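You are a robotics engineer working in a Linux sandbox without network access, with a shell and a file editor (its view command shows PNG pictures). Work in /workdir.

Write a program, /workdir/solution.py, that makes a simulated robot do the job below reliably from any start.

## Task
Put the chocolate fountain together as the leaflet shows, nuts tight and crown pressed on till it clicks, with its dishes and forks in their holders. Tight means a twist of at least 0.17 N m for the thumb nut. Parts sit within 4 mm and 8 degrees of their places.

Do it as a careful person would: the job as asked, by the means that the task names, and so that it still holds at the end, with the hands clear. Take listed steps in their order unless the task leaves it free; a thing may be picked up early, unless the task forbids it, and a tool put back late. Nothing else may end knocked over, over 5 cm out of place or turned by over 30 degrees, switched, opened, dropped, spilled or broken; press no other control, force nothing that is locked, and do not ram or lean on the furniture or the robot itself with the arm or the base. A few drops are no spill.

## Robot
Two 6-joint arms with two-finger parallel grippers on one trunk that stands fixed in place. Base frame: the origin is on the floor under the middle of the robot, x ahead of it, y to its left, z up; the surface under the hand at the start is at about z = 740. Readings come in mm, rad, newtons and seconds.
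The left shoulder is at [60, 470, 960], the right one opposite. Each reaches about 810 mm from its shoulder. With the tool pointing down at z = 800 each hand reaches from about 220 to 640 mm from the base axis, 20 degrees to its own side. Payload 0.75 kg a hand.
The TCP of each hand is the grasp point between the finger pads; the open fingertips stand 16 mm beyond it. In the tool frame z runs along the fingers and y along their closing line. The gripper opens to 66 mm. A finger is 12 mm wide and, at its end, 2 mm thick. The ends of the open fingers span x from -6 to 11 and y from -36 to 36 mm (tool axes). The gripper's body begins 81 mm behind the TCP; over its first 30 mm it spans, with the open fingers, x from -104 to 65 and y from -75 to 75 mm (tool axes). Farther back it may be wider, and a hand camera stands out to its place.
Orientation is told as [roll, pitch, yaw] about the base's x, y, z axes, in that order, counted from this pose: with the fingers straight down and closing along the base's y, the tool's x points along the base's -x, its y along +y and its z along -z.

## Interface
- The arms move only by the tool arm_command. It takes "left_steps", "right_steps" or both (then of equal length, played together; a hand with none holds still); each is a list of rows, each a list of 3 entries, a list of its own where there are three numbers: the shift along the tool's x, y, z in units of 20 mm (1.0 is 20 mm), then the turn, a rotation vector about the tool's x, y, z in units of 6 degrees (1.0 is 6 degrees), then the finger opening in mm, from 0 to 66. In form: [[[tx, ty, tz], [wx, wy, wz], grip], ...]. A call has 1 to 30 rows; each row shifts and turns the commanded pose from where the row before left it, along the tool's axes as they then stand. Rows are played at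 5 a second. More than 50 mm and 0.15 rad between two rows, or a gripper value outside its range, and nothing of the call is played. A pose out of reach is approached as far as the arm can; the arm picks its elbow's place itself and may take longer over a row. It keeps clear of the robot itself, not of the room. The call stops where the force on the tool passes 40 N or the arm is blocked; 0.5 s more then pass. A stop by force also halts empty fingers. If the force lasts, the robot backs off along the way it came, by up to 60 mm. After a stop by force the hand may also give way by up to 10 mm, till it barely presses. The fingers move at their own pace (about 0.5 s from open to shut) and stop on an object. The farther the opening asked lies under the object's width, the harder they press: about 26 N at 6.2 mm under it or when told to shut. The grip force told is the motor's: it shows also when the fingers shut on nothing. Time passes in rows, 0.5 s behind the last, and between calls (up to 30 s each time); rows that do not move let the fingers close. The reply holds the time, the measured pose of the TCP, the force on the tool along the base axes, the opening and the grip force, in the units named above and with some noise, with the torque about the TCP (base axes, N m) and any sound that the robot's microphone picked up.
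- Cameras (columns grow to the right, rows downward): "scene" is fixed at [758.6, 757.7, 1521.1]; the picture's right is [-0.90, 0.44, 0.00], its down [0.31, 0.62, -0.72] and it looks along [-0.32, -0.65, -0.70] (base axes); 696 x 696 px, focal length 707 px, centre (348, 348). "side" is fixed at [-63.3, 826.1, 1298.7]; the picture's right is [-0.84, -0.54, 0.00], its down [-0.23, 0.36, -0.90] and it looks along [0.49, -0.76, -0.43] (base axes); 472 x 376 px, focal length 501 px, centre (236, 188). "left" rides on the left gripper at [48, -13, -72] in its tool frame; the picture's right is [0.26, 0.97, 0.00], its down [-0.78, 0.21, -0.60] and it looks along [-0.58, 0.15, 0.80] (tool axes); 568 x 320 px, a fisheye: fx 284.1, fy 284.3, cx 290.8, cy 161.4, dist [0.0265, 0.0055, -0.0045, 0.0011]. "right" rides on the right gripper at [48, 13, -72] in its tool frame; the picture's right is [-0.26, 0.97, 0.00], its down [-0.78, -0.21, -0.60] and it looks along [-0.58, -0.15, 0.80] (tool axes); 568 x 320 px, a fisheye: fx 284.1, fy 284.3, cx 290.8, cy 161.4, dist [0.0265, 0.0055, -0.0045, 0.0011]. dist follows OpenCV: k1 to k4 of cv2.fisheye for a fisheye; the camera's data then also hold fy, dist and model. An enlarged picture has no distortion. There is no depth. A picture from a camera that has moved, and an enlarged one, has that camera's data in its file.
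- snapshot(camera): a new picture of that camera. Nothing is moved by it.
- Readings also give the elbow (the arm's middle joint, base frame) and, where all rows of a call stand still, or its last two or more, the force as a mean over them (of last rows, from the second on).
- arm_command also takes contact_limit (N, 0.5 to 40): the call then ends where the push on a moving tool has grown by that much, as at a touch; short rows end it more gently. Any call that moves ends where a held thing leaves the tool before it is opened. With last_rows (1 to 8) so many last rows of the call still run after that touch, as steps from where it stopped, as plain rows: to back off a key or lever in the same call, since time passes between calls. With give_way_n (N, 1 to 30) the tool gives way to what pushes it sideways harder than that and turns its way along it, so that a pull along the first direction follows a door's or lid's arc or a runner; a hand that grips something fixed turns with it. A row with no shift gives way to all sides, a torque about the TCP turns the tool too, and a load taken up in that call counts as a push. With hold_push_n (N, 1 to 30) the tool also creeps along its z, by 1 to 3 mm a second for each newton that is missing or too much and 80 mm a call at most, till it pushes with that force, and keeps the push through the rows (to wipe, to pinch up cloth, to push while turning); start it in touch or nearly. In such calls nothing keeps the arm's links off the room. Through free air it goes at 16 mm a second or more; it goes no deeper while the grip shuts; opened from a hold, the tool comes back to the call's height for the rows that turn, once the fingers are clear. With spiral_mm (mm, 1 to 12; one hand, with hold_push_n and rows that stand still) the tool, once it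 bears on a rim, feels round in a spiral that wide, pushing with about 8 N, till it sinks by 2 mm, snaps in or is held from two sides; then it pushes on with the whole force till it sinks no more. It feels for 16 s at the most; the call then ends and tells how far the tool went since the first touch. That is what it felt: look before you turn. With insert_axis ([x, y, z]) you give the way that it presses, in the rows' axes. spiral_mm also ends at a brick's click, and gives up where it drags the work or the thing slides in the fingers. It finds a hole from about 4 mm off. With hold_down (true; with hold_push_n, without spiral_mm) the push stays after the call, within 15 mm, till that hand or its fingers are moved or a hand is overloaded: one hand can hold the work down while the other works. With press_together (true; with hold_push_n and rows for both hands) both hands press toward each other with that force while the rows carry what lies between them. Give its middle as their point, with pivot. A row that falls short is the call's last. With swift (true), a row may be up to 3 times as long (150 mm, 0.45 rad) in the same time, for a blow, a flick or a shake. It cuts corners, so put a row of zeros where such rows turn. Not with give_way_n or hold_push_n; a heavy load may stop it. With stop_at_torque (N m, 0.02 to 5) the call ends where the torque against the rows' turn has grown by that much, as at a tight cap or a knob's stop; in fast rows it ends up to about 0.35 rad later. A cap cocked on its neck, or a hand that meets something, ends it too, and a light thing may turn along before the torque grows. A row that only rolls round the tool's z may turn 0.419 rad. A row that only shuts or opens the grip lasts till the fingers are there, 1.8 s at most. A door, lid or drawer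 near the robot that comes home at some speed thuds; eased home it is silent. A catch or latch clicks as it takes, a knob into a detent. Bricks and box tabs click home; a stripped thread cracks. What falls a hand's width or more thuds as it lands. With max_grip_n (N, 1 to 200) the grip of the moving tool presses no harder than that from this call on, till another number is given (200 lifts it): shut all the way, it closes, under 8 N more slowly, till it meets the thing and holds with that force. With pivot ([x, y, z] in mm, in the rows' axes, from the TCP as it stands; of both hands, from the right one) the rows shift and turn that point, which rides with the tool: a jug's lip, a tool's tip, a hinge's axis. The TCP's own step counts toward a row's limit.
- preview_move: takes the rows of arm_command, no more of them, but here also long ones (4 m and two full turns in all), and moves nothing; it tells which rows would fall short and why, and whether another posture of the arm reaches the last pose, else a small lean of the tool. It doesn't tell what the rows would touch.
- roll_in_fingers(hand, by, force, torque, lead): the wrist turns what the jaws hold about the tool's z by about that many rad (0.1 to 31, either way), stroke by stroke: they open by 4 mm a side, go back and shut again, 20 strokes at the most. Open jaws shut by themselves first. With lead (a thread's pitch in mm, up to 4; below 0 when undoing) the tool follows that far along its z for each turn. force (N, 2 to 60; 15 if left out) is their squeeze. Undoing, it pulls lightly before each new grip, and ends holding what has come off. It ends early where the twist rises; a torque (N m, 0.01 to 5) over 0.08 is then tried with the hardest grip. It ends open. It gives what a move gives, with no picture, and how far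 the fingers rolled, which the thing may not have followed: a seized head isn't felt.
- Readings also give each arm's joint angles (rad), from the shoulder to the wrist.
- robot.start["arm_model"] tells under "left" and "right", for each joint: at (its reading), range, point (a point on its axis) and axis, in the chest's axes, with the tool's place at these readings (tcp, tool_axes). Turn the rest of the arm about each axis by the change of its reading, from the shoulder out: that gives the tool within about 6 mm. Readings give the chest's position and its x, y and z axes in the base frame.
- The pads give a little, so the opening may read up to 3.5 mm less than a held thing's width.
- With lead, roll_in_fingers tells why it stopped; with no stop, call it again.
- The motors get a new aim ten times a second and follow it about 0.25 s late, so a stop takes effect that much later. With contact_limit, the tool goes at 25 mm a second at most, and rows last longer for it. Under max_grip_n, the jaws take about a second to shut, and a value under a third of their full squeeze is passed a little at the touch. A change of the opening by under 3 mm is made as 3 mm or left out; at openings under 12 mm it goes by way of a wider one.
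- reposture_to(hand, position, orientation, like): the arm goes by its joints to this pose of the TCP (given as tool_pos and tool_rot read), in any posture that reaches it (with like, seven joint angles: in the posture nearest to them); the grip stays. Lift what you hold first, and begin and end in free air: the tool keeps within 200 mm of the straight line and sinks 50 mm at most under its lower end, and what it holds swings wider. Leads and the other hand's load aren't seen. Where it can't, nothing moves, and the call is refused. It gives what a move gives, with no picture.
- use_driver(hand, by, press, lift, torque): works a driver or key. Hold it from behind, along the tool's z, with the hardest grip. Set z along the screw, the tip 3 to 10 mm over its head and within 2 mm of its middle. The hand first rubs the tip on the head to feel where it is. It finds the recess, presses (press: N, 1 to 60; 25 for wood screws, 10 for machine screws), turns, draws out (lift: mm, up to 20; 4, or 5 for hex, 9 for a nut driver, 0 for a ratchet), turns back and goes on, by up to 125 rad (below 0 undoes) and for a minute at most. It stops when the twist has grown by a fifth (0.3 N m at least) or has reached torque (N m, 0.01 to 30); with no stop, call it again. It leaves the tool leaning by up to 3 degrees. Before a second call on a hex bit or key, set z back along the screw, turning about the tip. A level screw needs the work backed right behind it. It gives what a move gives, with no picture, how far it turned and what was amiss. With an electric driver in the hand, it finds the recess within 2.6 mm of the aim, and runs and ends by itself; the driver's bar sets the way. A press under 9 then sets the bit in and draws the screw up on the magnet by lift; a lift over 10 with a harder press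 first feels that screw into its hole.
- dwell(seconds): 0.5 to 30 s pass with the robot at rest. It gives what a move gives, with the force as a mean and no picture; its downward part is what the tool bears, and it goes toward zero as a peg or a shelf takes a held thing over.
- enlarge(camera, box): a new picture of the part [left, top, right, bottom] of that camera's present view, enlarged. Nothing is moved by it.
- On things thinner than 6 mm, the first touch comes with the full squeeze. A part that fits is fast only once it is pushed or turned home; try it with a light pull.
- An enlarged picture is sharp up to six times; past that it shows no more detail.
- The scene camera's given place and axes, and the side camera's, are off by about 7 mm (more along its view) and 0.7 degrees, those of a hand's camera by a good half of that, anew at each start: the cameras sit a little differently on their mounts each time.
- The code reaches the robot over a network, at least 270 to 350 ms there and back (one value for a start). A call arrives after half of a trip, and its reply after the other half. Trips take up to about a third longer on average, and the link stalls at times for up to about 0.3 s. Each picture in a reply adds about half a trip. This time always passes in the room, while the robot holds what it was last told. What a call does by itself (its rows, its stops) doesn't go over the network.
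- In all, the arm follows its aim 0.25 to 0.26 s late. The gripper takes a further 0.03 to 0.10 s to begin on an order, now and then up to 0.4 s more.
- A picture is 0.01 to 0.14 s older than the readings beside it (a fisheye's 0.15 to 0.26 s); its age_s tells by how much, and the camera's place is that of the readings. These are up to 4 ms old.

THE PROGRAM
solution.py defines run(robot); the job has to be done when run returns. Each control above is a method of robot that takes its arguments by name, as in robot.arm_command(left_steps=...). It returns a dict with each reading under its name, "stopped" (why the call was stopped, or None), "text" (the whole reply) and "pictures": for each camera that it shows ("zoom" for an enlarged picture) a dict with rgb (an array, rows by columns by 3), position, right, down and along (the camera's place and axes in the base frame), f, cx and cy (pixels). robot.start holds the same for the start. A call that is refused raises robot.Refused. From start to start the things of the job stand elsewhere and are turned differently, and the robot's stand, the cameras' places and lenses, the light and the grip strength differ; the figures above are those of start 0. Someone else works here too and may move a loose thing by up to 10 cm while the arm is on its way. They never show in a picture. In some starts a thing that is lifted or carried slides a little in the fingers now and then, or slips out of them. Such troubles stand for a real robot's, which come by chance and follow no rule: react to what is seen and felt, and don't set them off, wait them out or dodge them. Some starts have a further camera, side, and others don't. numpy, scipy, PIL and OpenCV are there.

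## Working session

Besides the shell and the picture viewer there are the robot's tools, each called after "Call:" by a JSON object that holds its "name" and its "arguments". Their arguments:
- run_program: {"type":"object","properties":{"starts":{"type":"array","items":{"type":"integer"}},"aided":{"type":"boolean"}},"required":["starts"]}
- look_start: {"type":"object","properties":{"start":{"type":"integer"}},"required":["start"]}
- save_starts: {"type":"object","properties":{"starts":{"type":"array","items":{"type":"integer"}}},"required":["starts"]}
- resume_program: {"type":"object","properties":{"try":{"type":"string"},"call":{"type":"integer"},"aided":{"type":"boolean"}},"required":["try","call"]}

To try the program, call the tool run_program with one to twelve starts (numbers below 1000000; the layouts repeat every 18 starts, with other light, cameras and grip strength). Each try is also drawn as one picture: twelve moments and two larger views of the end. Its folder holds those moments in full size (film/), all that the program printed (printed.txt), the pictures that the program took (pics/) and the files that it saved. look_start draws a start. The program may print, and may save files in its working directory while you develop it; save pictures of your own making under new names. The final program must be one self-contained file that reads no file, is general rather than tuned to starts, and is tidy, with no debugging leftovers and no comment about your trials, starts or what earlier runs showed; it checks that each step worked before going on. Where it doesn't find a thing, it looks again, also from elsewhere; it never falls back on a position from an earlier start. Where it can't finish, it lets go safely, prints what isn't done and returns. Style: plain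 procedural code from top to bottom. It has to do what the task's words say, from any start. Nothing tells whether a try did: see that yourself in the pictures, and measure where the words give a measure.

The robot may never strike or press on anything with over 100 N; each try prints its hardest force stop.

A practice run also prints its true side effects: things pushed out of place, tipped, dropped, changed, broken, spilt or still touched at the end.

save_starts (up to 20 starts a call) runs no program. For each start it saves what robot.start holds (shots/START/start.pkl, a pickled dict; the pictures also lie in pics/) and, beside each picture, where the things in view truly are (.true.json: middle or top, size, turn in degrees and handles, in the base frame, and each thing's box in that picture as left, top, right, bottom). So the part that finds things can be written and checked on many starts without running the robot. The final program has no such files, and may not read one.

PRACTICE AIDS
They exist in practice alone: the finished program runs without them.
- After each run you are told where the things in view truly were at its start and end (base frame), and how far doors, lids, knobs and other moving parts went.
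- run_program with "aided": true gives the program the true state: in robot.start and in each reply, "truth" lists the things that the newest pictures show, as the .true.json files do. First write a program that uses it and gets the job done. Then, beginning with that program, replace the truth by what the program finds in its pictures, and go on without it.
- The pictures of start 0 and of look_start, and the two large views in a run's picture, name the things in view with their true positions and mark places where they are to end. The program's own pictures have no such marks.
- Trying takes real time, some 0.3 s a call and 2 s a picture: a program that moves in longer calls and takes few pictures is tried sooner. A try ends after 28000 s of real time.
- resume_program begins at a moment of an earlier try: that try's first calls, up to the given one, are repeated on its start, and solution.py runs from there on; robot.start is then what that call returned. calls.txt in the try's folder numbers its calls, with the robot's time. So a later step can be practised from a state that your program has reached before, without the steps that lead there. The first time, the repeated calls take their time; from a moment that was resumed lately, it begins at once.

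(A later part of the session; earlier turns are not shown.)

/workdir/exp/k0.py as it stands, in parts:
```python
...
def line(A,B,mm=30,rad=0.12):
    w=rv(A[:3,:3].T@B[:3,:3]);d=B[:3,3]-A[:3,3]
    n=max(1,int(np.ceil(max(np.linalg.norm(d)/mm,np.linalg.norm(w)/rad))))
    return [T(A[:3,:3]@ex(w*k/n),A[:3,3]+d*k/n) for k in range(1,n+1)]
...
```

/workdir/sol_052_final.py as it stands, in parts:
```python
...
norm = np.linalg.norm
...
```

Call:
{"name": "run_program", "arguments": {"starts": [217,218,220,221,223,224,225,226,228,229,230,232]}}

```text
start 217: the program ran to its end; ended at 2134 s after 1198 calls; force stops 0; side effects: none; picture: runs/052_start217/film.png
truly, at the start (base frame, mm): fountain bowl middle [519.0, 358.0, 770.0], turned 175.0 degrees; fountain tower middle [375.0, 370.0, 837.0], turned -90.0 degrees; fountain auger middle [660.0, -30.0, 845.0], turned -90.0 degrees; large fountain tier middle [595.0, -280.0, 769.0], turned -90.0 degrees; medium fountain tier middle [497.0, -414.0, 769.0], turned 6.0 degrees; small fountain tier middle [379.0, -240.0, 769.0], turned -156.0 degrees; sprinkle dish middle [376.0, -20.0, 770.0], turned -155.0 degrees; sprinkle dish middle [350.0, -130.0, 770.0], turned -90.0 degrees; dipping fork middle [659.0, 208.0, 831.0], turned -90.0 degrees; dipping fork middle [660.0, 150.0, 831.0], turned -90.0 degrees; dipping fork middle [659.0, 88.0, 831.0], turned -90.0 degrees; dipping fork middle [659.0, 28.0, 831.0], turned -90.0 degrees; thumb nut middle [316.0, 263.0, 759.0], turned 61.0 degrees; thumb nut middle [362.0, 258.0, 759.0], turned -2.0 degrees; fountain crown middle [341.0, 186.0, 775.0], turned -103.0 degrees; fountain base middle [515.0, 30.0, 798.0], turned -90.0 degrees
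truly, at the end (base frame, mm): fountain bowl middle [500.0, 26.0, 840.0], turned 92.0 degrees; fountain tower middle [500.0, 26.0, 910.0], turned -88.0 degrees; fountain auger middle [500.0, 26.0, 921.0], turned -69.0 degrees; large fountain tier middle [500.0, 26.0, 886.0], turned -58.0 degrees; medium fountain tier middle [500.0, 26.0, 922.0], turned 112.0 degrees; small fountain tier middle [500.0, 26.0, 958.0], turned 115.0 degrees; sprinkle dish middle [497.0, 177.0, 782.0], turned 132.0 degrees; sprinkle dish middle [505.0, -126.0, 782.0], turned -14.0 degrees; dipping fork middle [561.0, 151.0, 843.0], turned -119.0 degrees; dipping fork middle [433.0, 147.0, 843.0], turned -179.0 degrees; dipping fork middle [439.0, -100.0, 843.0], turned -106.0 degrees; dipping fork middle [566.0, -97.0, 843.0], turned -85.0 degrees; thumb nut middle [499.0, 81.0, 837.0], turned 38.0 degrees; thumb nut middle [501.0, -31.0, 837.0], turned -11.0 degrees; fountain crown middle [500.0, 26.0, 1008.0], turned -41.0 degrees
The fountain is complete.

start 218: the program ran to its end; ended at 2306 s after 1355 calls; force stops 0; side effects: none; picture: runs/052_start218/film.png
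truly, at the start (base frame, mm): fountain bowl middle [595.0, 357.0, 770.0], turned 102.0 degrees; fountain tower middle [357.0, 308.0, 837.0], turned 103.0 degrees; fountain auger middle [660.0, -30.0, 845.0], turned -90.0 degrees; large fountain tier middle [595.0, -280.0, 769.0], turned -90.0 degrees; medium fountain tier middle [401.0, -383.0, 769.0], turned 45.0 degrees; small fountain tier middle [388.0, -219.0, 769.0], turned 101.0 degrees; sprinkle dish middle [364.0, -12.0, 770.0], turned -175.0 degrees; sprinkle dish middle [380.0, -100.0, 770.0], turned 77.0 degrees; dipping fork middle [659.0, 208.0, 831.0], turned -90.0 degrees; dipping fork middle [661.0, 153.0, 831.0], turned -90.0 degrees; dipping fork middle [659.0, 88.0, 831.0], turned -90.0 degrees; dipping fork middle [659.0, 28.0, 831.0], turned -90.0 degrees; thumb nut middle [442.0, 292.0, 759.0], turned -80.0 degrees; thumb nut middle [450.0, 363.0, 759.0], turned 79.0 degrees; fountain crown middle [316.0, 68.0, 775.0], turned -98.0 degrees; fountain base middle [515.0, 30.0, 798.0], turned -90.0 degrees
truly, at the end (base frame, mm): fountain bowl middle [502.0, 34.0, 840.0], turned 93.0 degrees; fountain tower middle [502.0, 34.0, 910.0], turned 93.0 degrees; fountain auger middle [503.0, 35.0, 921.0], turned -70.0 degrees; large fountain tier middle [503.0, 34.0, 886.0], turned -72.0 degrees; medium fountain tier middle [503.0, 35.0, 922.0], turned -27.0 degrees; small fountain tier middle [503.0, 35.0, 958.0], turned 14.0 degrees; sprinkle dish middle [498.0, 185.0, 782.0], turned 157.0 degrees; sprinkle dish middle [509.0, -118.0, 782.0], turned 124.0 degrees; dipping fork middle [564.0, 160.0, 843.0], turned -120.0 degrees; dipping fork middle [433.0, 154.0, 843.0], turned -97.0 degrees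; dipping fork middle [443.0, -93.0, 843.0], turned -96.0 degrees; dipping fork middle [572.0, -87.0, 843.0], turned -83.0 degrees; thumb nut middle [505.0, -22.0, 837.0], turned -43.0 degrees; thumb nut middle [500.0, 90.0, 837.0], turned 76.0 degrees; fountain crown middle [502.0, 34.0, 1008.0], turned -5.0 degrees
The fountain is complete.

start 220: the program ran to its end; ended at 2825 s after 1661 calls; force stops 0; side effects: none; picture: runs/052_start220/film.png
truly, at the start (base frame, mm): fountain bowl middle [605.0, 399.0, 770.0], turned 40.0 degrees; fountain tower middle [402.0, 334.0, 837.0], turned -84.0 degrees; fountain auger middle [660.0, -30.0, 845.0], turned -90.0 degrees; large fountain tier middle [595.0, -280.0, 769.0], turned -90.0 degrees; medium fountain tier middle [375.0, -382.0, 769.0], turned 58.0 degrees; small fountain tier middle [377.0, -232.0, 769.0], turned -156.0 degrees; sprinkle dish middle [350.0, -40.0, 770.0], turned -90.0 degrees; sprinkle dish middle [338.0, 33.0, 770.0], turned -7.0 degrees; dipping fork middle [658.0, 208.0, 831.0], turned -90.0 degrees; dipping fork middle [660.0, 150.0, 831.0], turned -90.0 degrees; dipping fork middle [659.0, 88.0, 831.0], turned -90.0 degrees; dipping fork middle [659.0, 28.0, 831.0], turned -90.0 degrees; thumb nut middle [368.0, 118.0, 759.0], turned 104.0 degrees; thumb nut middle [315.0, 350.0, 759.0], turned -24.0 degrees; fountain crown middle [309.0, 154.0, 775.0], turned -148.0 degrees; fountain base middle [515.0, 30.0, 798.0], turned -90.0 degrees
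truly, at the end (base frame, mm): fountain bowl middle [489.0, 46.0, 840.0], turned 100.0 degrees; fountain tower middle [489.0, 46.0, 910.0], turned -81.0 degrees; fountain auger middle [488.0, 47.0, 921.0], turned -124.0 degrees; large fountain tier middle [489.0, 47.0, 886.0], turned -122.0 degrees; medium fountain tier middle [488.0, 46.0, 922.0], turned -158.0 degrees; small fountain tier middle [488.0, 46.0, 958.0], turned 108.0 degrees; sprinkle dish middle [512.0, -104.0, 782.0], turned 1.0 degrees; sprinkle dish middle [467.0, 196.0, 782.0], turned -59.0 degrees; dipping fork middle [535.0, 177.0, 843.0], turned -123.0 degrees; dipping fork middle [406.0, 155.0, 843.0], turned 177.0 degrees; dipping fork middle [445.0, -86.0, 843.0], turned -98.0 degrees; dipping fork middle [570.0, -67.0, 843.0], turned -79.0 degrees; thumb nut middle [497.0, -10.0, 837.0], turned -32.0 degrees; thumb nut middle [481.0, 101.0, 837.0], turned -35.0 degrees; fountain crown middle [489.0, 46.0, 1008.0], turned -66.0 degrees
Trouble: the left nut is not seen on its stud
Trouble: the dish is not where it was
The fountain is complete.

start 221: the program ran to its end; ended at 2201 s after 1258 calls; force stops 0; side effects: none; picture: runs/052_start221/film.png
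truly, at the start (base frame, mm): fountain bowl middle [566.0, 303.0, 770.0], turned -89.0 degrees; fountain tower middle [328.0, 311.0, 837.0], turned 8.0 degrees; fountain auger middle [610.0, -80.0, 845.0], turned -90.0 degrees; large fountain tier middle [504.0, -302.0, 769.0], turned 4.0 degrees; medium fountain tier middle [321.0, -450.0, 769.0], turned 166.0 degrees; small fountain tier middle [327.0, -291.0, 769.0], turned 105.0 degrees; sprinkle dish middle [254.0, 81.0, 770.0], turned 88.0 degrees; sprinkle dish middle [300.0, -180.0, 770.0], turned -90.0 degrees; dipping fork middle [608.0, 158.0, 831.0], turned -90.0 degrees; dipping fork middle [610.0, 100.0, 831.0], turned -90.0 degrees; dipping fork middle [608.0, 38.0, 831.0], turned -90.0 degrees; dipping fork middle [608.0, -22.0, 831.0], turned -90.0 degrees; thumb nut middle [331.0, 86.0, 759.0], turned 21.0 degrees; thumb nut middle [292.0, 199.0, 759.0], turned 128.0 degrees; fountain crown middle [266.0, 10.0, 775.0], turned 19.0 degrees; fountain base middle [465.0, -20.0, 798.0], turned -90.0 degrees
truly, at the end (base frame, mm): fountain bowl middle [459.0, -17.0, 840.0], turned -88.0 degrees; fountain tower middle [459.0, -17.0, 910.0], turned 92.0 degrees; fountain auger middle [460.0, -18.0, 921.0], turned -70.0 degrees; large fountain tier middle [459.0, -18.0, 886.0], turned 6.0 degrees; medium fountain tier middle [459.0, -16.0, 922.0], turned -87.0 degrees; small fountain tier middle [459.0, -16.0, 958.0], turned 2.0 degrees; sprinkle dish middle [456.0, 133.0, 782.0], turned -136.0 degrees; sprinkle dish middle [463.0, -169.0, 782.0], turned 166.0 degrees; dipping fork middle [520.0, 108.0, 843.0], turned -110.0 degrees; dipping fork middle [392.0, 105.0, 843.0], turned 168.0 degrees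; dipping fork middle [397.0, -143.0, 843.0], turned -109.0 degrees; dipping fork middle [525.0, -140.0, 843.0], turned -83.0 degrees; thumb nut middle [460.0, -74.0, 837.0], turned 69.0 degrees; thumb nut middle [458.0, 38.0, 837.0], turned 169.0 degrees; fountain crown middle [459.0, -17.0, 1008.0], turned -68.0 degrees; truffle middle [500.0, 683.0, 748.0], turned 36.0 degrees
Trouble: the fork is not seen in its place
Trouble: the fork is not seen in its place
The fountain is complete.

start 223: the program ran to its end; ended at 2081 s after 1172 calls; force stops 0; side effects: none; picture: runs/052_start223/film.png
truly, at the start (base frame, mm): fountain bowl middle [586.0, 382.0, 770.0], turned -63.0 degrees; fountain tower middle [380.0, 349.0, 837.0], turned 101.0 degrees; fountain auger middle [660.0, -30.0, 845.0], turned -90.0 degrees; large fountain tier middle [582.0, -262.0, 769.0], turned -84.0 degrees; medium fountain tier middle [478.0, -446.0, 769.0], turned 39.0 degrees; small fountain tier middle [318.0, -312.0, 769.0], turned -175.0 degrees; sprinkle dish middle [331.0, -25.0, 770.0], turned 2.0 degrees; sprinkle dish middle [315.0, -144.0, 770.0], turned -135.0 degrees; dipping fork middle [658.0, 208.0, 831.0], turned -90.0 degrees; dipping fork middle [661.0, 153.0, 831.0], turned -90.0 degrees; dipping fork middle [659.0, 88.0, 831.0], turned -90.0 degrees; dipping fork middle [659.0, 28.0, 831.0], turned -90.0 degrees; thumb nut middle [302.0, 159.0, 759.0], turned 123.0 degrees; thumb nut middle [314.0, 338.0, 759.0], turned -98.0 degrees; fountain crown middle [310.0, 222.0, 775.0], turned -97.0 degrees; fountain base middle [515.0, 30.0, 798.0], turned -90.0 degrees
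truly, at the end (base frame, mm): fountain bowl middle [505.0, 31.0, 840.0], turned -86.0 degrees; fountain tower middle [505.0, 31.0, 910.0], turned 93.0 degrees; fountain auger middle [506.0, 30.0, 921.0], turned -83.0 degrees; large fountain tier middle [505.0, 30.0, 886.0], turned -61.0 degrees; medium fountain tier middle [505.0, 30.0, 922.0], turned 162.0 degrees; small fountain tier middle [505.0, 31.0, 958.0], turned -66.0 degrees; sprinkle dish middle [498.0, 181.0, 782.0], turned 5.0 degrees; sprinkle dish middle [515.0, -121.0, 782.0], turned 141.0 degrees; dipping fork middle [562.0, 158.0, 843.0], turned -119.0 degrees; dipping fork middle [434.0, 150.0, 843.0], turned -97.0 degrees; dipping fork middle [449.0, -98.0, 843.0], turned -95.0 degrees; dipping fork middle [576.0, -91.0, 843.0], turned -83.0 degrees; thumb nut middle [508.0, -26.0, 837.0], turned 148.0 degrees; thumb nut middle [502.0, 86.0, 837.0], turned -98.0 degrees; fountain crown middle [505.0, 31.0, 1008.0], turned -3.0 degrees
Trouble: the left arm was stopped in row 12 (left hand): the held thing left the tool; the commanded pose is now the measured one
The fountain is complete.

start 224: the program ran to its end; ended at 2210 s after 1273 calls; force stops 0; side effects: none; picture: runs/052_start224/film.png
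truly, at the start (base frame, mm): fountain bowl middle [597.0, 358.0, 770.0], turned -69.0 degrees; fountain tower middle [395.0, 392.0, 837.0], turned -99.0 degrees; fountain auger middle [660.0, -30.0, 845.0], turned -90.0 degrees; large fountain tier middle [617.0, -256.0, 769.0], turned -91.0 degrees; medium fountain tier middle [443.0, -448.0, 769.0], turned -12.0 degrees; small fountain tier middle [354.0, -165.0, 769.0], turned -7.0 degrees; sprinkle dish middle [380.0, -48.0, 770.0], turned 149.0 degrees; sprinkle dish middle [310.0, -277.0, 770.0], turned 118.0 degrees; dipping fork middle [658.0, 208.0, 831.0], turned -90.0 degrees; dipping fork middle [660.0, 153.0, 831.0], turned -90.0 degrees; dipping fork middle [658.0, 88.0, 831.0], turned -90.0 degrees; dipping fork middle [658.0, 28.0, 831.0], turned -90.0 degrees; thumb nut middle [284.0, 251.0, 753.0], turned -86.0 degrees; thumb nut middle [309.0, 318.0, 759.0], turned -10.0 degrees; fountain crown middle [372.0, 191.0, 775.0], turned 21.0 degrees; fountain base middle [515.0, 30.0, 798.0], turned -90.0 degrees
truly, at the end (base frame, mm): fountain bowl middle [505.0, 28.0, 840.0], turned -89.0 degrees; fountain tower middle [505.0, 28.0, 910.0], turned -89.0 degrees; fountain auger middle [506.0, 28.0, 921.0], turned -81.0 degrees; large fountain tier middle [505.0, 27.0, 886.0], turned -76.0 degrees; medium fountain tier middle [505.0, 28.0, 922.0], turned 108.0 degrees; small fountain tier middle [505.0, 27.0, 958.0], turned -81.0 degrees; sprinkle dish middle [506.0, 178.0, 782.0], turned 74.0 degrees; sprinkle dish middle [505.0, -124.0, 782.0], turned 14.0 degrees; dipping fork middle [569.0, 151.0, 843.0], turned -111.0 degrees; dipping fork middle [441.0, 150.0, 843.0], turned -98.0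 degrees; dipping fork middle [441.0, -98.0, 843.0], turned -96.0 degrees; dipping fork middle [568.0, -97.0, 843.0], turned -86.0 degrees; thumb nut middle [505.0, 83.0, 837.0], turned -91.0 degrees; thumb nut middle [505.0, -29.0, 837.0], turned 33.0 degrees; fountain crown middle [505.0, 28.0, 1008.0], turned -40.0 degrees
The fountain is complete.

start 225: the program ran to its end; ended at 2545 s after 1400 calls; force stops 0; side effects: none; picture: runs/052_start225/film.png
truly, at the start (base frame, mm): fountain bowl middle [611.0, 352.0, 770.0], turned 69.0 degrees; fountain tower middle [378.0, 246.0, 837.0], turned -27.0 degrees; fountain auger middle [660.0, -80.0, 845.0], turned -90.0 degrees; large fountain tier middle [572.0, -307.0, 769.0], turned -95.0 degrees; medium fountain tier middle [535.0, -490.0, 769.0], turned -61.0 degrees; small fountain tier middle [340.0, -289.0, 769.0], turned -142.0 degrees; sprinkle dish middle [333.0, -76.0, 770.0], turned 77.0 degrees; sprinkle dish middle [445.0, -354.0, 770.0], turned -150.0 degrees; dipping fork middle [658.0, 158.0, 831.0], turned -90.0 degrees; dipping fork middle [660.0, 103.0, 831.0], turned -90.0 degrees; dipping fork middle [658.0, 38.0, 831.0], turned -90.0 degrees; dipping fork middle [658.0, -22.0, 831.0], turned -90.0 degrees; thumb nut middle [287.0, 120.0, 752.0], turned 88.0 degrees; thumb nut middle [344.0, 358.0, 759.0], turned -7.0 degrees; fountain crown middle [320.0, -1.0, 775.0], turned -108.0 degrees; fountain base middle [515.0, -20.0, 798.0], turned -90.0 degrees
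truly, at the end (base frame, mm): fountain bowl middle [511.0, -18.0, 840.0], turned 92.0 degrees; fountain tower middle [511.0, -18.0, 910.0], turned -88.0 degrees; fountain auger middle [511.0, -17.0, 921.0], turned -130.0 degrees; large fountain tier middle [511.0, -18.0, 886.0], turned -64.0 degrees; medium fountain tier middle [511.0, -18.0, 922.0], turned 75.0 degrees; small fountain tier middle [512.0, -18.0, 958.0], turned -65.0 degrees; sprinkle dish middle [509.0, 133.0, 782.0], turned 77.0 degrees; sprinkle dish middle [515.0, -170.0, 782.0], turned 0.0 degrees; dipping fork middle [572.0, 108.0, 843.0], turned -117.0 degrees; dipping fork middle [446.0, 105.0, 843.0], turned 163.0 degrees; dipping fork middle [450.0, -143.0, 843.0], turned -81.0 degrees; dipping fork middle [575.0, -146.0, 843.0], turned -99.0 degrees; thumb nut middle [510.0, 38.0, 837.0], turned 16.0 degrees; thumb nut middle [512.0, -74.0, 837.0], turned 24.0 degrees; fountain crown middle [511.0, -18.0, 1008.0], turned -33.0 degrees
Trouble: the nut is not where it was
The fountain is complete.

start 226: the program ran to its end; ended at 2098 s after 1142 calls; force stops 0; side effects: none; picture: runs/052_start226/film.png
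truly, at the start (base frame, mm): fountain bowl middle [580.0, 385.0, 770.0], turned -179.0 degrees; fountain tower middle [386.0, 402.0, 837.0], turned -117.0 degrees; fountain auger middle [660.0, -30.0, 845.0], turned -90.0 degrees; large fountain tier middle [595.0, -280.0, 769.0], turned -90.0 degrees; medium fountain tier middle [518.0, -429.0, 769.0], turned -58.0 degrees; small fountain tier middle [345.0, -275.0, 769.0], turned -146.0 degrees; sprinkle dish middle [334.0, -40.0, 770.0], turned 18.0 degrees; sprinkle dish middle [477.0, -271.0, 770.0], turned -109.0 degrees; dipping fork middle [659.0, 208.0, 831.0], turned -90.0 degrees; dipping fork middle [661.0, 153.0, 831.0], turned -90.0 degrees; dipping fork middle [659.0, 88.0, 831.0], turned -90.0 degrees; dipping fork middle [659.0, 28.0, 831.0], turned -90.0 degrees; thumb nut middle [291.0, 98.0, 753.0], turned 80.0 degrees; thumb nut middle [410.0, 283.0, 759.0], turned 159.0 degrees; fountain crown middle [382.0, 223.0, 775.0], turned -83.0 degrees; fountain base middle [515.0, 30.0, 798.0], turned -90.0 degrees
truly, at the end (base frame, mm): fountain bowl middle [509.0, 29.0, 840.0], turned 92.0 degrees; fountain tower middle [509.0, 29.0, 910.0], turned -88.0 degrees; fountain auger middle [508.0, 29.0, 921.0], turned -73.0 degrees; large fountain tier middle [509.0, 29.0, 886.0], turned 16.0 degrees; medium fountain tier middle [508.0, 29.0, 922.0], turned 34.0 degrees; small fountain tier middle [509.0, 30.0, 958.0], turned -25.0 degrees; sprinkle dish middle [506.0, 180.0, 782.0], turned 19.0 degrees; sprinkle dish middle [512.0, -123.0, 782.0], turned -18.0 degrees; dipping fork middle [569.0, 154.0, 843.0], turned -116.0 degrees; dipping fork middle [442.0, 151.0, 843.0], turned -96.0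 degrees; dipping fork middle [447.0, -96.0, 843.0], turned -99.0 degrees; dipping fork middle [575.0, -93.0, 843.0], turned -88.0 degrees; thumb nut middle [507.0, 84.0, 837.0], turned 136.0 degrees; thumb nut middle [510.0, -28.0, 837.0], turned -165.0 degrees; fountain crown middle [509.0, 29.0, 1008.0], turned -126.0 degrees
The fountain is complete.

start 228: the program ran to its end; ended at 2616 s after 1427 calls; force stops 0; side effects: none; picture: runs/052_start228/film.png
truly, at the start (base frame, mm): fountain bowl middle [570.0, 408.0, 770.0], turned -10.0 degrees; fountain tower middle [344.0, 346.0, 837.0], turned -123.0 degrees; fountain auger middle [660.0, -30.0, 845.0], turned -90.0 degrees; large fountain tier middle [595.0, -280.0, 769.0], turned -90.0 degrees; medium fountain tier middle [476.0, -456.0, 769.0], turned 66.0 degrees; small fountain tier middle [444.0, -304.0, 769.0], turned 159.0 degrees; sprinkle dish middle [352.0, -335.0, 770.0], turned -7.0 degrees; sprinkle dish middle [330.0, 58.0, 770.0], turned -41.0 degrees; dipping fork middle [659.0, 208.0, 831.0], turned -90.0 degrees; dipping fork middle [661.0, 153.0, 831.0], turned -90.0 degrees; dipping fork middle [659.0, 88.0, 831.0], turned -90.0 degrees; dipping fork middle [659.0, 28.0, 831.0], turned -90.0 degrees; thumb nut middle [330.0, 191.0, 759.0], turned -47.0 degrees; thumb nut middle [389.0, -184.0, 759.0], turned -6.0 degrees; fountain crown middle [328.0, -198.0, 775.0], turned 112.0 degrees; fountain base middle [515.0, 30.0, 798.0], turned -90.0 degrees
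truly, at the end (base frame, mm): fountain bowl middle [498.0, 31.0, 840.0], turned -87.0 degrees; fountain tower middle [498.0, 31.0, 910.0], turned -87.0 degrees; fountain auger middle [497.0, 32.0, 921.0], turned -118.0 degrees; large fountain tier middle [497.0, 30.0, 886.0], turned 1.0 degrees; medium fountain tier middle [498.0, 31.0, 922.0], turned 170.0 degrees; small fountain tier middle [498.0, 31.0, 958.0], turned 101.0 degrees; sprinkle dish middle [504.0, -121.0, 782.0], turned -94.0 degrees; sprinkle dish middle [493.0, 183.0, 782.0], turned -39.0 degrees; dipping fork middle [558.0, 158.0, 843.0], turned -118.0 degrees; dipping fork middle [429.0, 152.0, 843.0], turned 156.0 degrees; dipping fork middle [439.0, -96.0, 843.0], turned -95.0 degrees; dipping fork middle [566.0, -90.0, 843.0], turned -96.0 degrees; thumb nut middle [496.0, 86.0, 837.0], turned -14.0 degrees; thumb nut middle [500.0, -25.0, 837.0], turned -21.0 degrees; fountain crown middle [498.0, 31.0, 1008.0], turned 25.0 degrees
Trouble: the right arm was stopped in row 14 (right hand): the arm was blocked; the commanded pose is now the measured one
Trouble: there is no free way for the right arm
Trouble: there is no free way for the right arm
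The fountain is complete.

start 229: the program ran to its end; ended at 2208 s after 1216 calls; force stops 0; side effects: none; picture: runs/052_start229/film.png
truly, at the start (base frame, mm): fountain bowl middle [541.0, 401.0, 770.0], turned -169.0 degrees; fountain tower middle [375.0, 370.0, 837.0], turned -90.0 degrees; fountain auger middle [660.0, -30.0, 845.0], turned -90.0 degrees; large fountain tier middle [579.0, -246.0, 769.0], turned -177.0 degrees; medium fountain tier middle [423.0, -418.0, 769.0], turned -126.0 degrees; small fountain tier middle [403.0, -239.0, 769.0], turned 33.0 degrees; sprinkle dish middle [368.0, 252.0, 770.0], turned -14.0 degrees; sprinkle dish middle [371.0, -70.0, 770.0], turned -131.0 degrees; dipping fork middle [659.0, 208.0, 831.0], turned -90.0 degrees; dipping fork middle [660.0, 150.0, 831.0], turned -90.0 degrees; dipping fork middle [659.0, 88.0, 831.0], turned -90.0 degrees; dipping fork middle [659.0, 28.0, 831.0], turned -90.0 degrees; thumb nut middle [280.0, -40.0, 752.0], turned 92.0 degrees; thumb nut middle [440.0, 262.0, 759.0], turned 171.0 degrees; fountain crown middle [305.0, 21.0, 775.0], turned -156.0 degrees; fountain base middle [515.0, 30.0, 798.0], turned -90.0 degrees
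truly, at the end (base frame, mm): fountain bowl middle [506.0, 33.0, 840.0], turned 93.0 degrees; fountain tower middle [506.0, 33.0, 910.0], turned -87.0 degrees; fountain auger middle [505.0, 32.0, 921.0], turned -109.0 degrees; large fountain tier middle [506.0, 34.0, 886.0], turned -86.0 degrees; medium fountain tier middle [506.0, 33.0, 922.0], turned -5.0 degrees; small fountain tier middle [506.0, 34.0, 958.0], turned 125.0 degrees; sprinkle dish middle [500.0, 184.0, 782.0], turned 108.0 degrees; sprinkle dish middle [512.0, -119.0, 782.0], turned -128.0 degrees; dipping fork middle [566.0, 158.0, 843.0], turned -115.0 degrees; dipping fork middle [435.0, 155.0, 843.0], turned -87.0 degrees; dipping fork middle [446.0, -94.0, 843.0], turned -96.0 degrees; dipping fork middle [574.0, -90.0, 843.0], turned -81.0 degrees; thumb nut middle [504.0, 88.0, 837.0], turned 93.0 degrees; thumb nut middle [508.0, -23.0, 837.0], turned 171.0 degrees; fountain crown middle [506.0, 33.0, 1008.0], turned 146.0 degrees
The fountain is complete.

start 230: the program ran to its end; ended at 2291 s after 1319 calls; force stops 0; side effects: none; picture: runs/052_start230/film.png
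truly, at the start (base frame, mm): fountain bowl middle [549.0, 330.0, 770.0], turned 102.0 degrees; fountain tower middle [379.0, 346.0, 837.0], turned 91.0 degrees; fountain auger middle [660.0, -80.0, 845.0], turned -90.0 degrees; large fountain tier middle [610.0, -318.0, 769.0], turned -178.0 degrees; medium fountain tier middle [549.0, -484.0, 769.0], turned -125.0 degrees; small fountain tier middle [337.0, -357.0, 769.0], turned -93.0 degrees; sprinkle dish middle [346.0, -69.0, 770.0], turned -113.0 degrees; sprinkle dish middle [325.0, -260.0, 770.0], turned 141.0 degrees; dipping fork middle [658.0, 158.0, 831.0], turned -90.0 degrees; dipping fork middle [661.0, 103.0, 831.0], turned -90.0 degrees; dipping fork middle [659.0, 38.0, 831.0], turned -90.0 degrees; dipping fork middle [659.0, -22.0, 831.0], turned -90.0 degrees; thumb nut middle [373.0, 19.0, 759.0], turned -141.0 degrees; thumb nut middle [379.0, 205.0, 759.0], turned -19.0 degrees; fountain crown middle [362.0, -148.0, 775.0], turned 153.0 degrees; fountain base middle [515.0, -20.0, 798.0], turned -90.0 degrees
truly, at the end (base frame, mm): fountain bowl middle [504.0, -16.0, 840.0], turned 93.0 degrees; fountain tower middle [505.0, -16.0, 910.0], turned 93.0 degrees; fountain auger middle [505.0, -15.0, 921.0], turned -131.0 degrees; large fountain tier middle [504.0, -16.0, 886.0], turned -71.0 degrees; medium fountain tier middle [504.0, -17.0, 922.0], turned -47.0 degrees; small fountain tier middle [505.0, -16.0, 958.0], turned -136.0 degrees; sprinkle dish middle [500.0, 135.0, 782.0], turned -171.0 degrees; sprinkle dish middle [511.0, -169.0, 782.0], turned 38.0 degrees; dipping fork middle [564.0, 108.0, 843.0], turned -114.0 degrees; dipping fork middle [445.0, -143.0, 843.0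], turned -129.0 degrees; dipping fork middle [435.0, 105.0, 843.0], turned -144.0 degrees; dipping fork middle [573.0, -138.0, 843.0], turned -88.0 degrees; thumb nut middle [507.0, -73.0, 837.0], turned -73.0 degrees; thumb nut middle [503.0, 39.0, 837.0], turned 14.0 degrees; fountain crown middle [505.0, -16.0, 1008.0], turned 95.0 degrees
The fountain is complete.

start 232: the program ran to its end; ended at 2167 s after 1286 calls; force stops 0; side effects: none; picture: runs/052_start232/film.png
truly, at the start (base frame, mm): fountain bowl middle [577.0, 333.0, 770.0], turned 34.0 degrees; fountain tower middle [318.0, 342.0, 837.0], turned -81.0 degrees; fountain auger middle [660.0, -80.0, 845.0], turned -90.0 degrees; large fountain tier middle [595.0, -330.0, 769.0], turned -90.0 degrees; medium fountain tier middle [438.0, -507.0, 769.0], turned 129.0 degrees; small fountain tier middle [425.0, -295.0, 769.0], turned -90.0 degrees; sprinkle dish middle [313.0, -72.0, 770.0], turned -4.0 degrees; sprinkle dish middle [372.0, -191.0, 770.0], turned -157.0 degrees; dipping fork middle [659.0, 158.0, 831.0], turned -90.0 degrees; dipping fork middle [661.0, 103.0, 831.0], turned -90.0 degrees; dipping fork middle [659.0, 38.0, 831.0], turned -90.0 degrees; dipping fork middle [659.0, -22.0, 831.0], turned -90.0 degrees; thumb nut middle [356.0, 189.0, 759.0], turned 83.0 degrees; thumb nut middle [365.0, 136.0, 759.0], turned 23.0 degrees; fountain crown middle [318.0, 2.0, 775.0], turned -169.0 degrees; fountain base middle [515.0, -20.0, 798.0], turned -90.0 degrees
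truly, at the end (base frame, mm): fountain bowl middle [510.0, -20.0, 840.0], turned 92.0 degrees; fountain tower middle [510.0, -20.0, 910.0], turned -88.0 degrees; fountain auger middle [509.0, -19.0, 921.0], turned -133.0 degrees; large fountain tier middle [510.0, -21.0, 886.0], turned 16.0 degrees; medium fountain tier middle [510.0, -20.0, 922.0], turned -65.0 degrees; small fountain tier middle [509.0, -20.0, 958.0], turned 166.0 degrees; sprinkle dish middle [507.0, 130.0, 782.0], turned -4.0 degrees; sprinkle dish middle [513.0, -173.0, 782.0], turned -51.0 degrees; dipping fork middle [573.0, 102.0, 843.0], turned -117.0 degrees; dipping fork middle [444.0, 102.0, 843.0], turned 154.0 degrees; dipping fork middle [447.0, -145.0, 843.0], turned -70.0 degrees; dipping fork middle [576.0, -143.0, 843.0], turned -97.0 degrees; thumb nut middle [509.0, 35.0, 837.0], turned 128.0 degrees; thumb nut middle [510.0, -77.0, 837.0], turned 45.0 degrees; fountain crown middle [510.0, -20.0, 1008.0], turned -94.0 degrees
The fountain is complete.
```

```bash
cd /workdir && cat > u11.py <<'EOF'
import numpy as np
np.set_printoptions(suppress=True, linewidth=200, precision=1)
D={217:((500,26),[(497,177),(505,-126)],[(561,151),(433,147),(439,-100),(566,-97)],[(499,81),(501,-31)]),
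218:((502,34),[(498,185),(509,-118)],[(564,160),(433,154),(443,-93),(572,-87)],[(500,90),(505,-22)]),
220:((489,46),[(467,196),(512,-104)],[(535,177),(406,155),(445,-86),(570,-67)],[(481,101),(497,-10)]),
221:((459,-17),[(456,133),(463,-169)],[(520,108),(392,105),(397,-143),(525,-140)],[(458,38),(460,-74)]),
223:((505,31),[(498,181),(515,-121)],[(562,158),(434,150),(449,-98),(576,-91)],[(502,86),(508,-26)]),
224:((505,28),[(506,178),(505,-124)],[(569,151),(441,150),(441,-98),(568,-97)],[(505,83),(505,-29)]),
225:((511,-18),[(509,133),(515,-170)],[(572,108),(446,105),(450,-143),(575,-146)],[(510,38),(512,-74)]),
226:((509,29),[(506,180),(512,-123)],[(569,154),(442,151),(447,-96),(575,-93)],[(507,84),(510,-28)]),
228:((498,31),[(493,183),(504,-121)],[(558,158),(429,152),(439,-96),(566,-90)],[(496,86),(500,-25)]),
229:((506,33),[(500,184),(512,-119)],[(566,158),(435,155),(446,-94),(574,-90)],[(504,88),(508,-23)]),
230:((504,-16),[(500,135),(511,-169)],[(564,108),(435,105),(445,-143),(573,-138)],[(503,39),(507,-73)]),
232:((510,-20),[(507,130),(513,-173)],[(573,102),(444,102),(447,-145),(576,-143)],[(509,35),(510,-77)])}
for s,(c,d,f,n) in D.items():
    P=np.array([c]+d+n,float);Q=np.array([(0,0),(0,152),(0,-152),(0,56),(0,-56)],float)
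    m=P.mean(0);a=np.arctan2(np.sum(Q[:,0]*(P-m)[:,1]-Q[:,1]*(P-m)[:,0]),np.sum(Q*(P-m)))
    R=np.array([[np.cos(a),-np.sin(a)],[np.sin(a),np.cos(a)]])
    F=(np.array(f)-m)@R-np.array([(64,124),(-64,124),(-64,-124),(64,-124)])
    print(s,'yaw %.1f'%np.degrees(a),'rest',np.linalg.norm((P-m)@R-Q,axis=1).max().round(1),'fork middles',np.linalg.norm(F,axis=1))
EOF
python3 u11.py; cat runs/052_start228/printed.txt; grep -n -i "blocked" runs/052_start228/calls.txt | head; ls runs/052_start228
```

```text
217 yaw 1.5 rest 0.9 fork middles [0.2 0.8 0.6 1.5]
218 yaw 2.1 rest 1.1 fork middles [1.9 1.8 0.7 1. ]
220 yaw 8.5 rest 0.6 fork middles [1.2 4.3 0.8 0.9]
221 yaw 1.3 rest 1.2 fork middles [0.6 0.5 1.  1. ]
223 yaw 3.2 rest 1.3 fork middles [0.7 0.9 0.9 1.1]
224 yaw -0.2 rest 1.3 fork middles [0.6 1.5 1.4 0.8]
225 yaw 1.1 rest 1.0 fork middles [1.4 1.1 0.5 5.8]
226 yaw 1.2 rest 0.8 fork middles [1.3 0.3 1.  1.3]
228 yaw 2.1 rest 0.8 fork middles [1.  0.9 0.6 1. ]
229 yaw 2.2 rest 0.6 fork middles [1.4 2.4 0.9 1.4]
230 yaw 2.1 rest 1.3 fork middles [1.5 1.6 0.5 0.6]
232 yaw 1.1 rest 1.0 fork middles [2.6 0.5 1.6 0.8]
Trouble: the right arm was stopped in row 14 (right hand): the arm was blocked; the commanded pose is now the measured one
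Trouble: there is no free way for the right arm
Trouble: there is no free way for the right arm
The fountain is complete.
calls.txt
film
film.png
pics
printed.txt
solution.py
```

View /workdir/runs/052_start228/film.png

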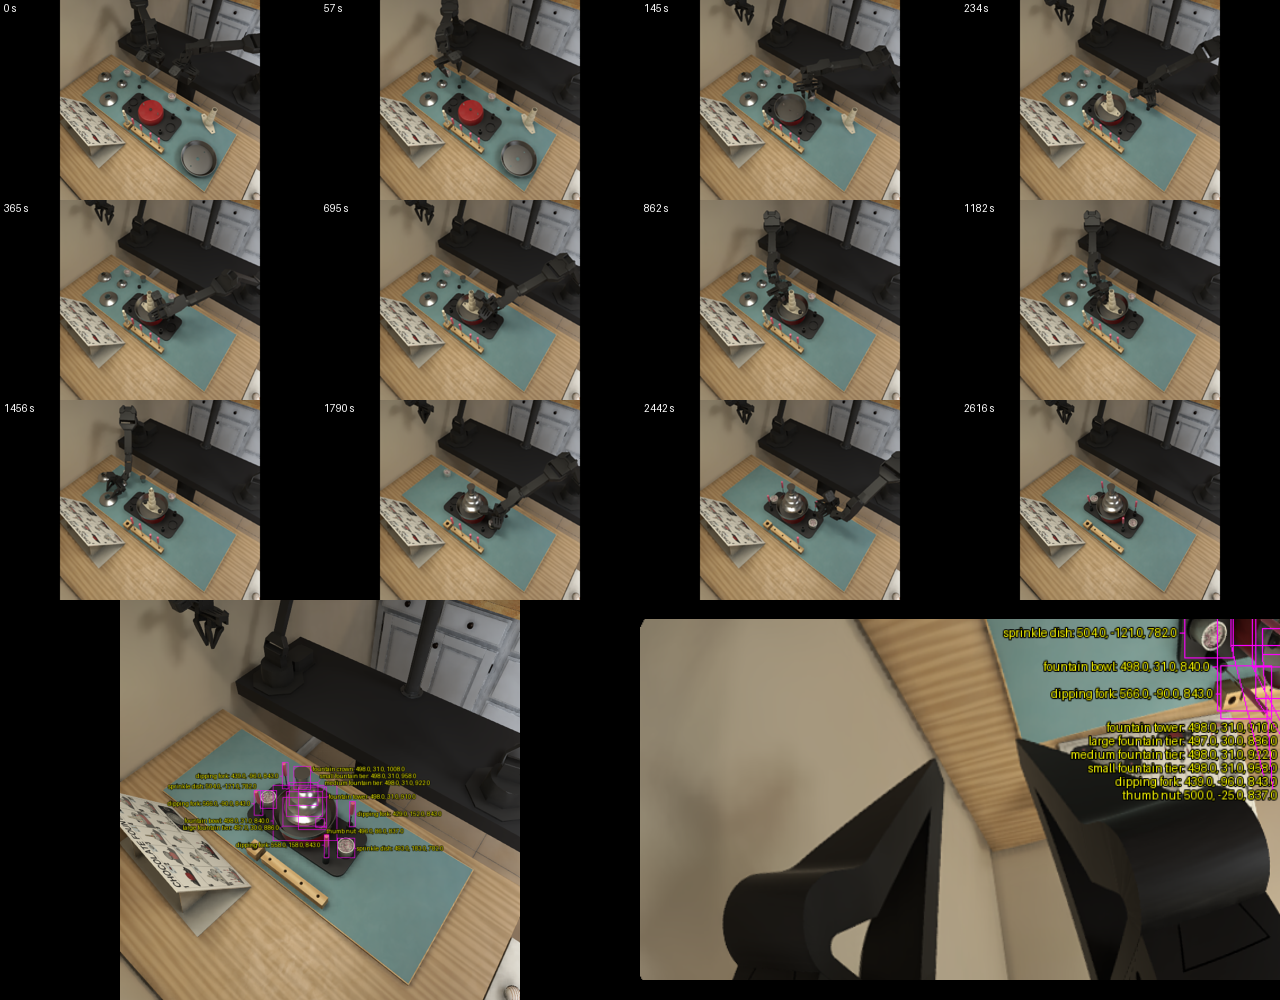

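```bash
cd /workdir && head -c 1500 runs/052_start225/calls.txt; echo; for s in 217 218 220 221 223 224 225 226 228 229 230 232; do echo -n "$s: "; grep -c "max_grip_n" runs/052_start$s/calls.txt; done; tail -5 runs/052_start225/calls.txt | cut -c1-300; ls runs/052_start225/pics | tail -5; ls runs/052_start225/pics | wc -l
```

```text
1 2.4 s reposture_to
2 4.7 s reposture_to
3 5.1 s snapshot
4 5.8 s enlarge
5 6.7 s enlarge
6 8.1 s enlarge
7 15.8 s arm_command
8 16.8 s arm_command
9 17.2 s enlarge
10 17.9 s enlarge
11 22.2 s arm_command
12 22.7 s enlarge
13 23.3 s enlarge
14 28.6 s arm_command
15 29.0 s enlarge
16 29.7 s enlarge
17 34.6 s arm_command
18 35.1 s enlarge
19 35.7 s enlarge
20 45.2 s arm_command
21 46.2 s reposture_to
22 52.4 s arm_command
23 52.8 s enlarge
24 53.5 s enlarge
25 57.6 s arm_command
26 58.0 s enlarge
27 58.6 s enlarge
28 64.5 s arm_command
29 64.8 s enlarge
30 65.4 s enlarge
31 70.4 s arm_command
32 70.8 s enlarge
33 71.4 s enlarge
34 79.5 s arm_command
35 80.6 s reposture_to
36 81.2 s enlarge
37 81.7 s enlarge
38 82.6 s enlarge
39 86.5 s enlarge
40 88.4 s enlarge
41 93.8 s arm_command
42 94.2 s enlarge
43 100.0 s arm_command
44 100.5 s enlarge
45 103.3 s arm_command
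46 103.7 s enlarge
47 106.2 s arm_command
48 108.1 s arm_command
49 109.5 s arm_command
50 113.0 s arm_command
51 113.5 s enlarge
52 121.8 s arm_command
53 122.3 s enlarge
54 123.2 s enlarge
55 123.8 s enlarge
56 124.3 s enlarge
57 126.5 s arm_command
58 128.0 s arm_command
59 128.3 s enlarge
60 129.0 s enlarge
61 129.6 s enlarge
62 131.7 s arm_command
63 133.4 s arm_command
64 135.0 s arm_command
65 137.4 s arm_command
66 139.9 s arm_command
67 140.4 s enlarge
68 140.9 s enlarge
69 141.5 s enlarge
70 143.3 s arm_command
71 146.7 s arm_command
72 147.2 s enlarge
73 147.8 s enlarge
74 148.4 s enlarge
75 155.5 s arm_com
217: 0
218: 0
220: 0
221: 0
223: 0
224: 0
225: 0
226: 0
228: 0
229: 0
230: 0
232: 0
1396 2536.0 s enlarge
1397 2536.6 s enlarge
1398 2537.2 s enlarge
1399 2543.4 s arm_command
1400 2544.5 s reposture_to
989_zoom.png
991_zoom.json
991_zoom.png
993_zoom.json
993_zoom.png
1112
```

```bash
cd /workdir && cat > u12.py <<'EOF'
import sys,re
for s in sys.argv[1:]:
    L=[l.split() for l in open(f'runs/052_start{s}/calls.txt')]
    T=float(L[-1][1]); out=''; 
    for n,t,_,c,*r in L:
        if float(t)<T-800: continue
        out+={'arm_command':'a','enlarge':'.','snapshot':'s','reposture_to':f'R({n},{float(t):.0f})\n','dwell':'d'}[c]
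    print(s); print(out)
EOF
python3 u12.py 225 220; cat runs/052_start225/pics/993_zoom.json | head -c 600
```

```text
225
a...a......a.....aa.....a.....aaaaaaaa...a.a.aaaaa.....aaaaaaaa...a.a.aaaaaa.....aaaaaaa...a.a.aaaaa.....aaaaaaaaa...a.a.aaaaaa.....aaaaaaaaa...a.a.aaaaa.....aaaaaaaa...a.a.aaaaa.....aaaaaaaa...a.a.aaaa.....aaaaaaaa...a.a.aaaaaa.....aaaaaaaaa......aR(1109,2101)
......a.a.aaaaaa...aa......aa.....aaaaa.....a.....aaaaaaaaa...a.a.aaaaaa.....aaaaaaaa...a.a.aaaaaa.....aaaaaa......aaR(1227,2286)
......a.a.aaaaaaa...aa......aa.....aa.....a.....aaaaaaaaa......aR(1292,2391)
....a.a.aaaaa...a......a.....aaa.....a.....aaaaaaaaa...a.a.aaaa.....aaaaaaaaa...a.a.aaaa.....aaaaaaa......aR(1400,2544)

220
....aR(1083,2035)
......aa.a.aaaaaaa...aa......aa.....aaaaaaaa...a.a..........a.........aa.....a.....a...a.a.a......aa.....aaaaaaaaa...a.a.a......a.....aaaaa.....a.....a.....aaaaaaaaa...a.a.aaaa.....aaaaaaaaa...a.a.aaaaa.....aaaaaaaaa......aaR(1308,2346)
......aa.a.aaaaa...aa.a......aa.....aaaaaa...a.a......a.....aa.....a.....aaaaaaa...a.a.aaaaa.....aaaaaaaa...a.a.aaaaa.....aaaaaaaaa...a.a.aaaa.....aaaaaaaa...a.a.aaaaaa.....aaaaaaaa...a.a.aaaa.....aaaaaaaaa...a.a.aaaaa.....aaaaaaa...a.a.aaaa.....aaaaaaaaa...a.a.aaaa.....aaaaaaaa......aaR(1596,2733)
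....aa.a.aaaaaaaa...a......aa.....aaaa.....a.....aaaaaaa......aaR(1661,2825)

{"position": [522.6, -255.2, 918.9], "right": [-0.8389, 0.5086, 0.1938], "down": [0.0254, -0.3191, 0.9473], "along": [0.5437, 0.7997, 0.2549], "f": 1037.0, "cx": 354.4, "cy": 668.3, "age_s": 0.187}
```

```bash
cd /workdir && cat > u13.py <<'EOF'
import sys,re,json,glob,numpy as np
from PIL import Image, ImageDraw
def releases(s,lo,hi):
    L=[l.split() for l in open(f'runs/052_start{s}/calls.txt')]
    seq=''.join({'arm_command':'a','enlarge':'.'}.get(l[3],'x') for l in L)
    return [m.end()+1 for m in re.finditer('a{6,}(?=\.\.\.)',seq) if lo<m.end()<hi]
rows=[]
for s,lo,hi,P in ((225,850,1109,(575,-140)),(220,1350,1596,(407,159))):
    R=releases(s,lo,hi); print(s,R)
    for k in (0,1):
        row=[]
        for n in R:
            f=f'runs/052_start{s}/pics/{n+k:03d}_zoom'
            try: im=Image.open(f+'.png').convert('RGB'); c=json.load(open(f+'.json'))
            except Exception as e: print(e); continue
            def px(p):
                d=np.array(p)-c['position']; return c['cx']+c['f']*d@c['right']/(d@c['along']), c['cy']+c['f']*d@c['down']/(d@c['along'])
            a,b=px((*P,764)),px((*P,922)); h=np.hypot(a[0]-b[0],a[1]-b[1]); m=(np.array(a)+b)/2
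            w=max(abs(a[0]-b[0])/2+0.16*h,0.25*h)
            ImageDraw.Draw(im).line([a,b],fill=(0,255,0))
            row.append(im.crop((int(m[0]-w),int(m[1]-0.65*h),int(m[0]+w),int(m[1]+0.65*h))).resize((150,330)))
        rows.append(row)
W=max(map(len,rows)); M=Image.new('RGB',(150*W,330*len(rows)))
for i,r in enumerate(rows):
    for j,im in enumerate(r): M.paste(im,(150*j,330*i))
M.save('m052.png')
EOF
python3 u13.py
```

```text
225 [898, 923, 936, 948, 974, 987, 1001, 1026, 1051, 1075, 1088, 1102]
[Errno 2] No such file or directory: 'runs/052_start225/pics/923_zoom.png'
[Errno 2] No such file or directory: 'runs/052_start225/pics/1051_zoom.png'
[Errno 2] No such file or directory: 'runs/052_start225/pics/1075_zoom.png'
[Errno 2] No such file or directory: 'runs/052_start225/pics/1088_zoom.png'
[Errno 2] No such file or directory: 'runs/052_start225/pics/1102_zoom.png'
[Errno 2] No such file or directory: 'runs/052_start225/pics/1076_zoom.png'
[Errno 2] No such file or directory: 'runs/052_start225/pics/1089_zoom.png'
[Errno 2] No such file or directory: 'runs/052_start225/pics/1103_zoom.png'
220 [1389, 1414, 1440, 1464, 1477, 1490, 1515, 1539, 1564, 1588]
[Errno 2] No such file or directory: 'runs/052_start220/pics/1440_zoom.png'
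[Errno 2] No such file or directory: 'runs/052_start220/pics/1477_zoom.png'
[Errno 2] No such file or directory: 'runs/052_start220/pics/1490_zoom.png'
[Errno 2] No such file or directory: 'runs/052_start220/pics/1390_zoom.png'
[Errno 2] No such file or directory: 'runs/052_start220/pics/1415_zoom.png'
[Errno 2] No such file or directory: 'runs/052_start220/pics/1441_zoom.png'
[Errno 2] No such file or directory: 'runs/052_start220/pics/1465_zoom.png'
[Errno 2] No such file or directory: 'runs/052_start220/pics/1478_zoom.png'
[Errno 2] No such file or directory: 'runs/052_start220/pics/1516_zoom.png'
[Errno 2] No such file or directory: 'runs/052_start220/pics/1540_zoom.png'
[Errno 2] No such file or directory: 'runs/052_start220/pics/1565_zoom.png'/workdir/u13.py:6: SyntaxWarning: invalid escape sequence '\.'
  return [m.end()+1 for m in re.finditer('a{6,}(?=\.\.\.)',seq) if lo<m.end()<hi]
```

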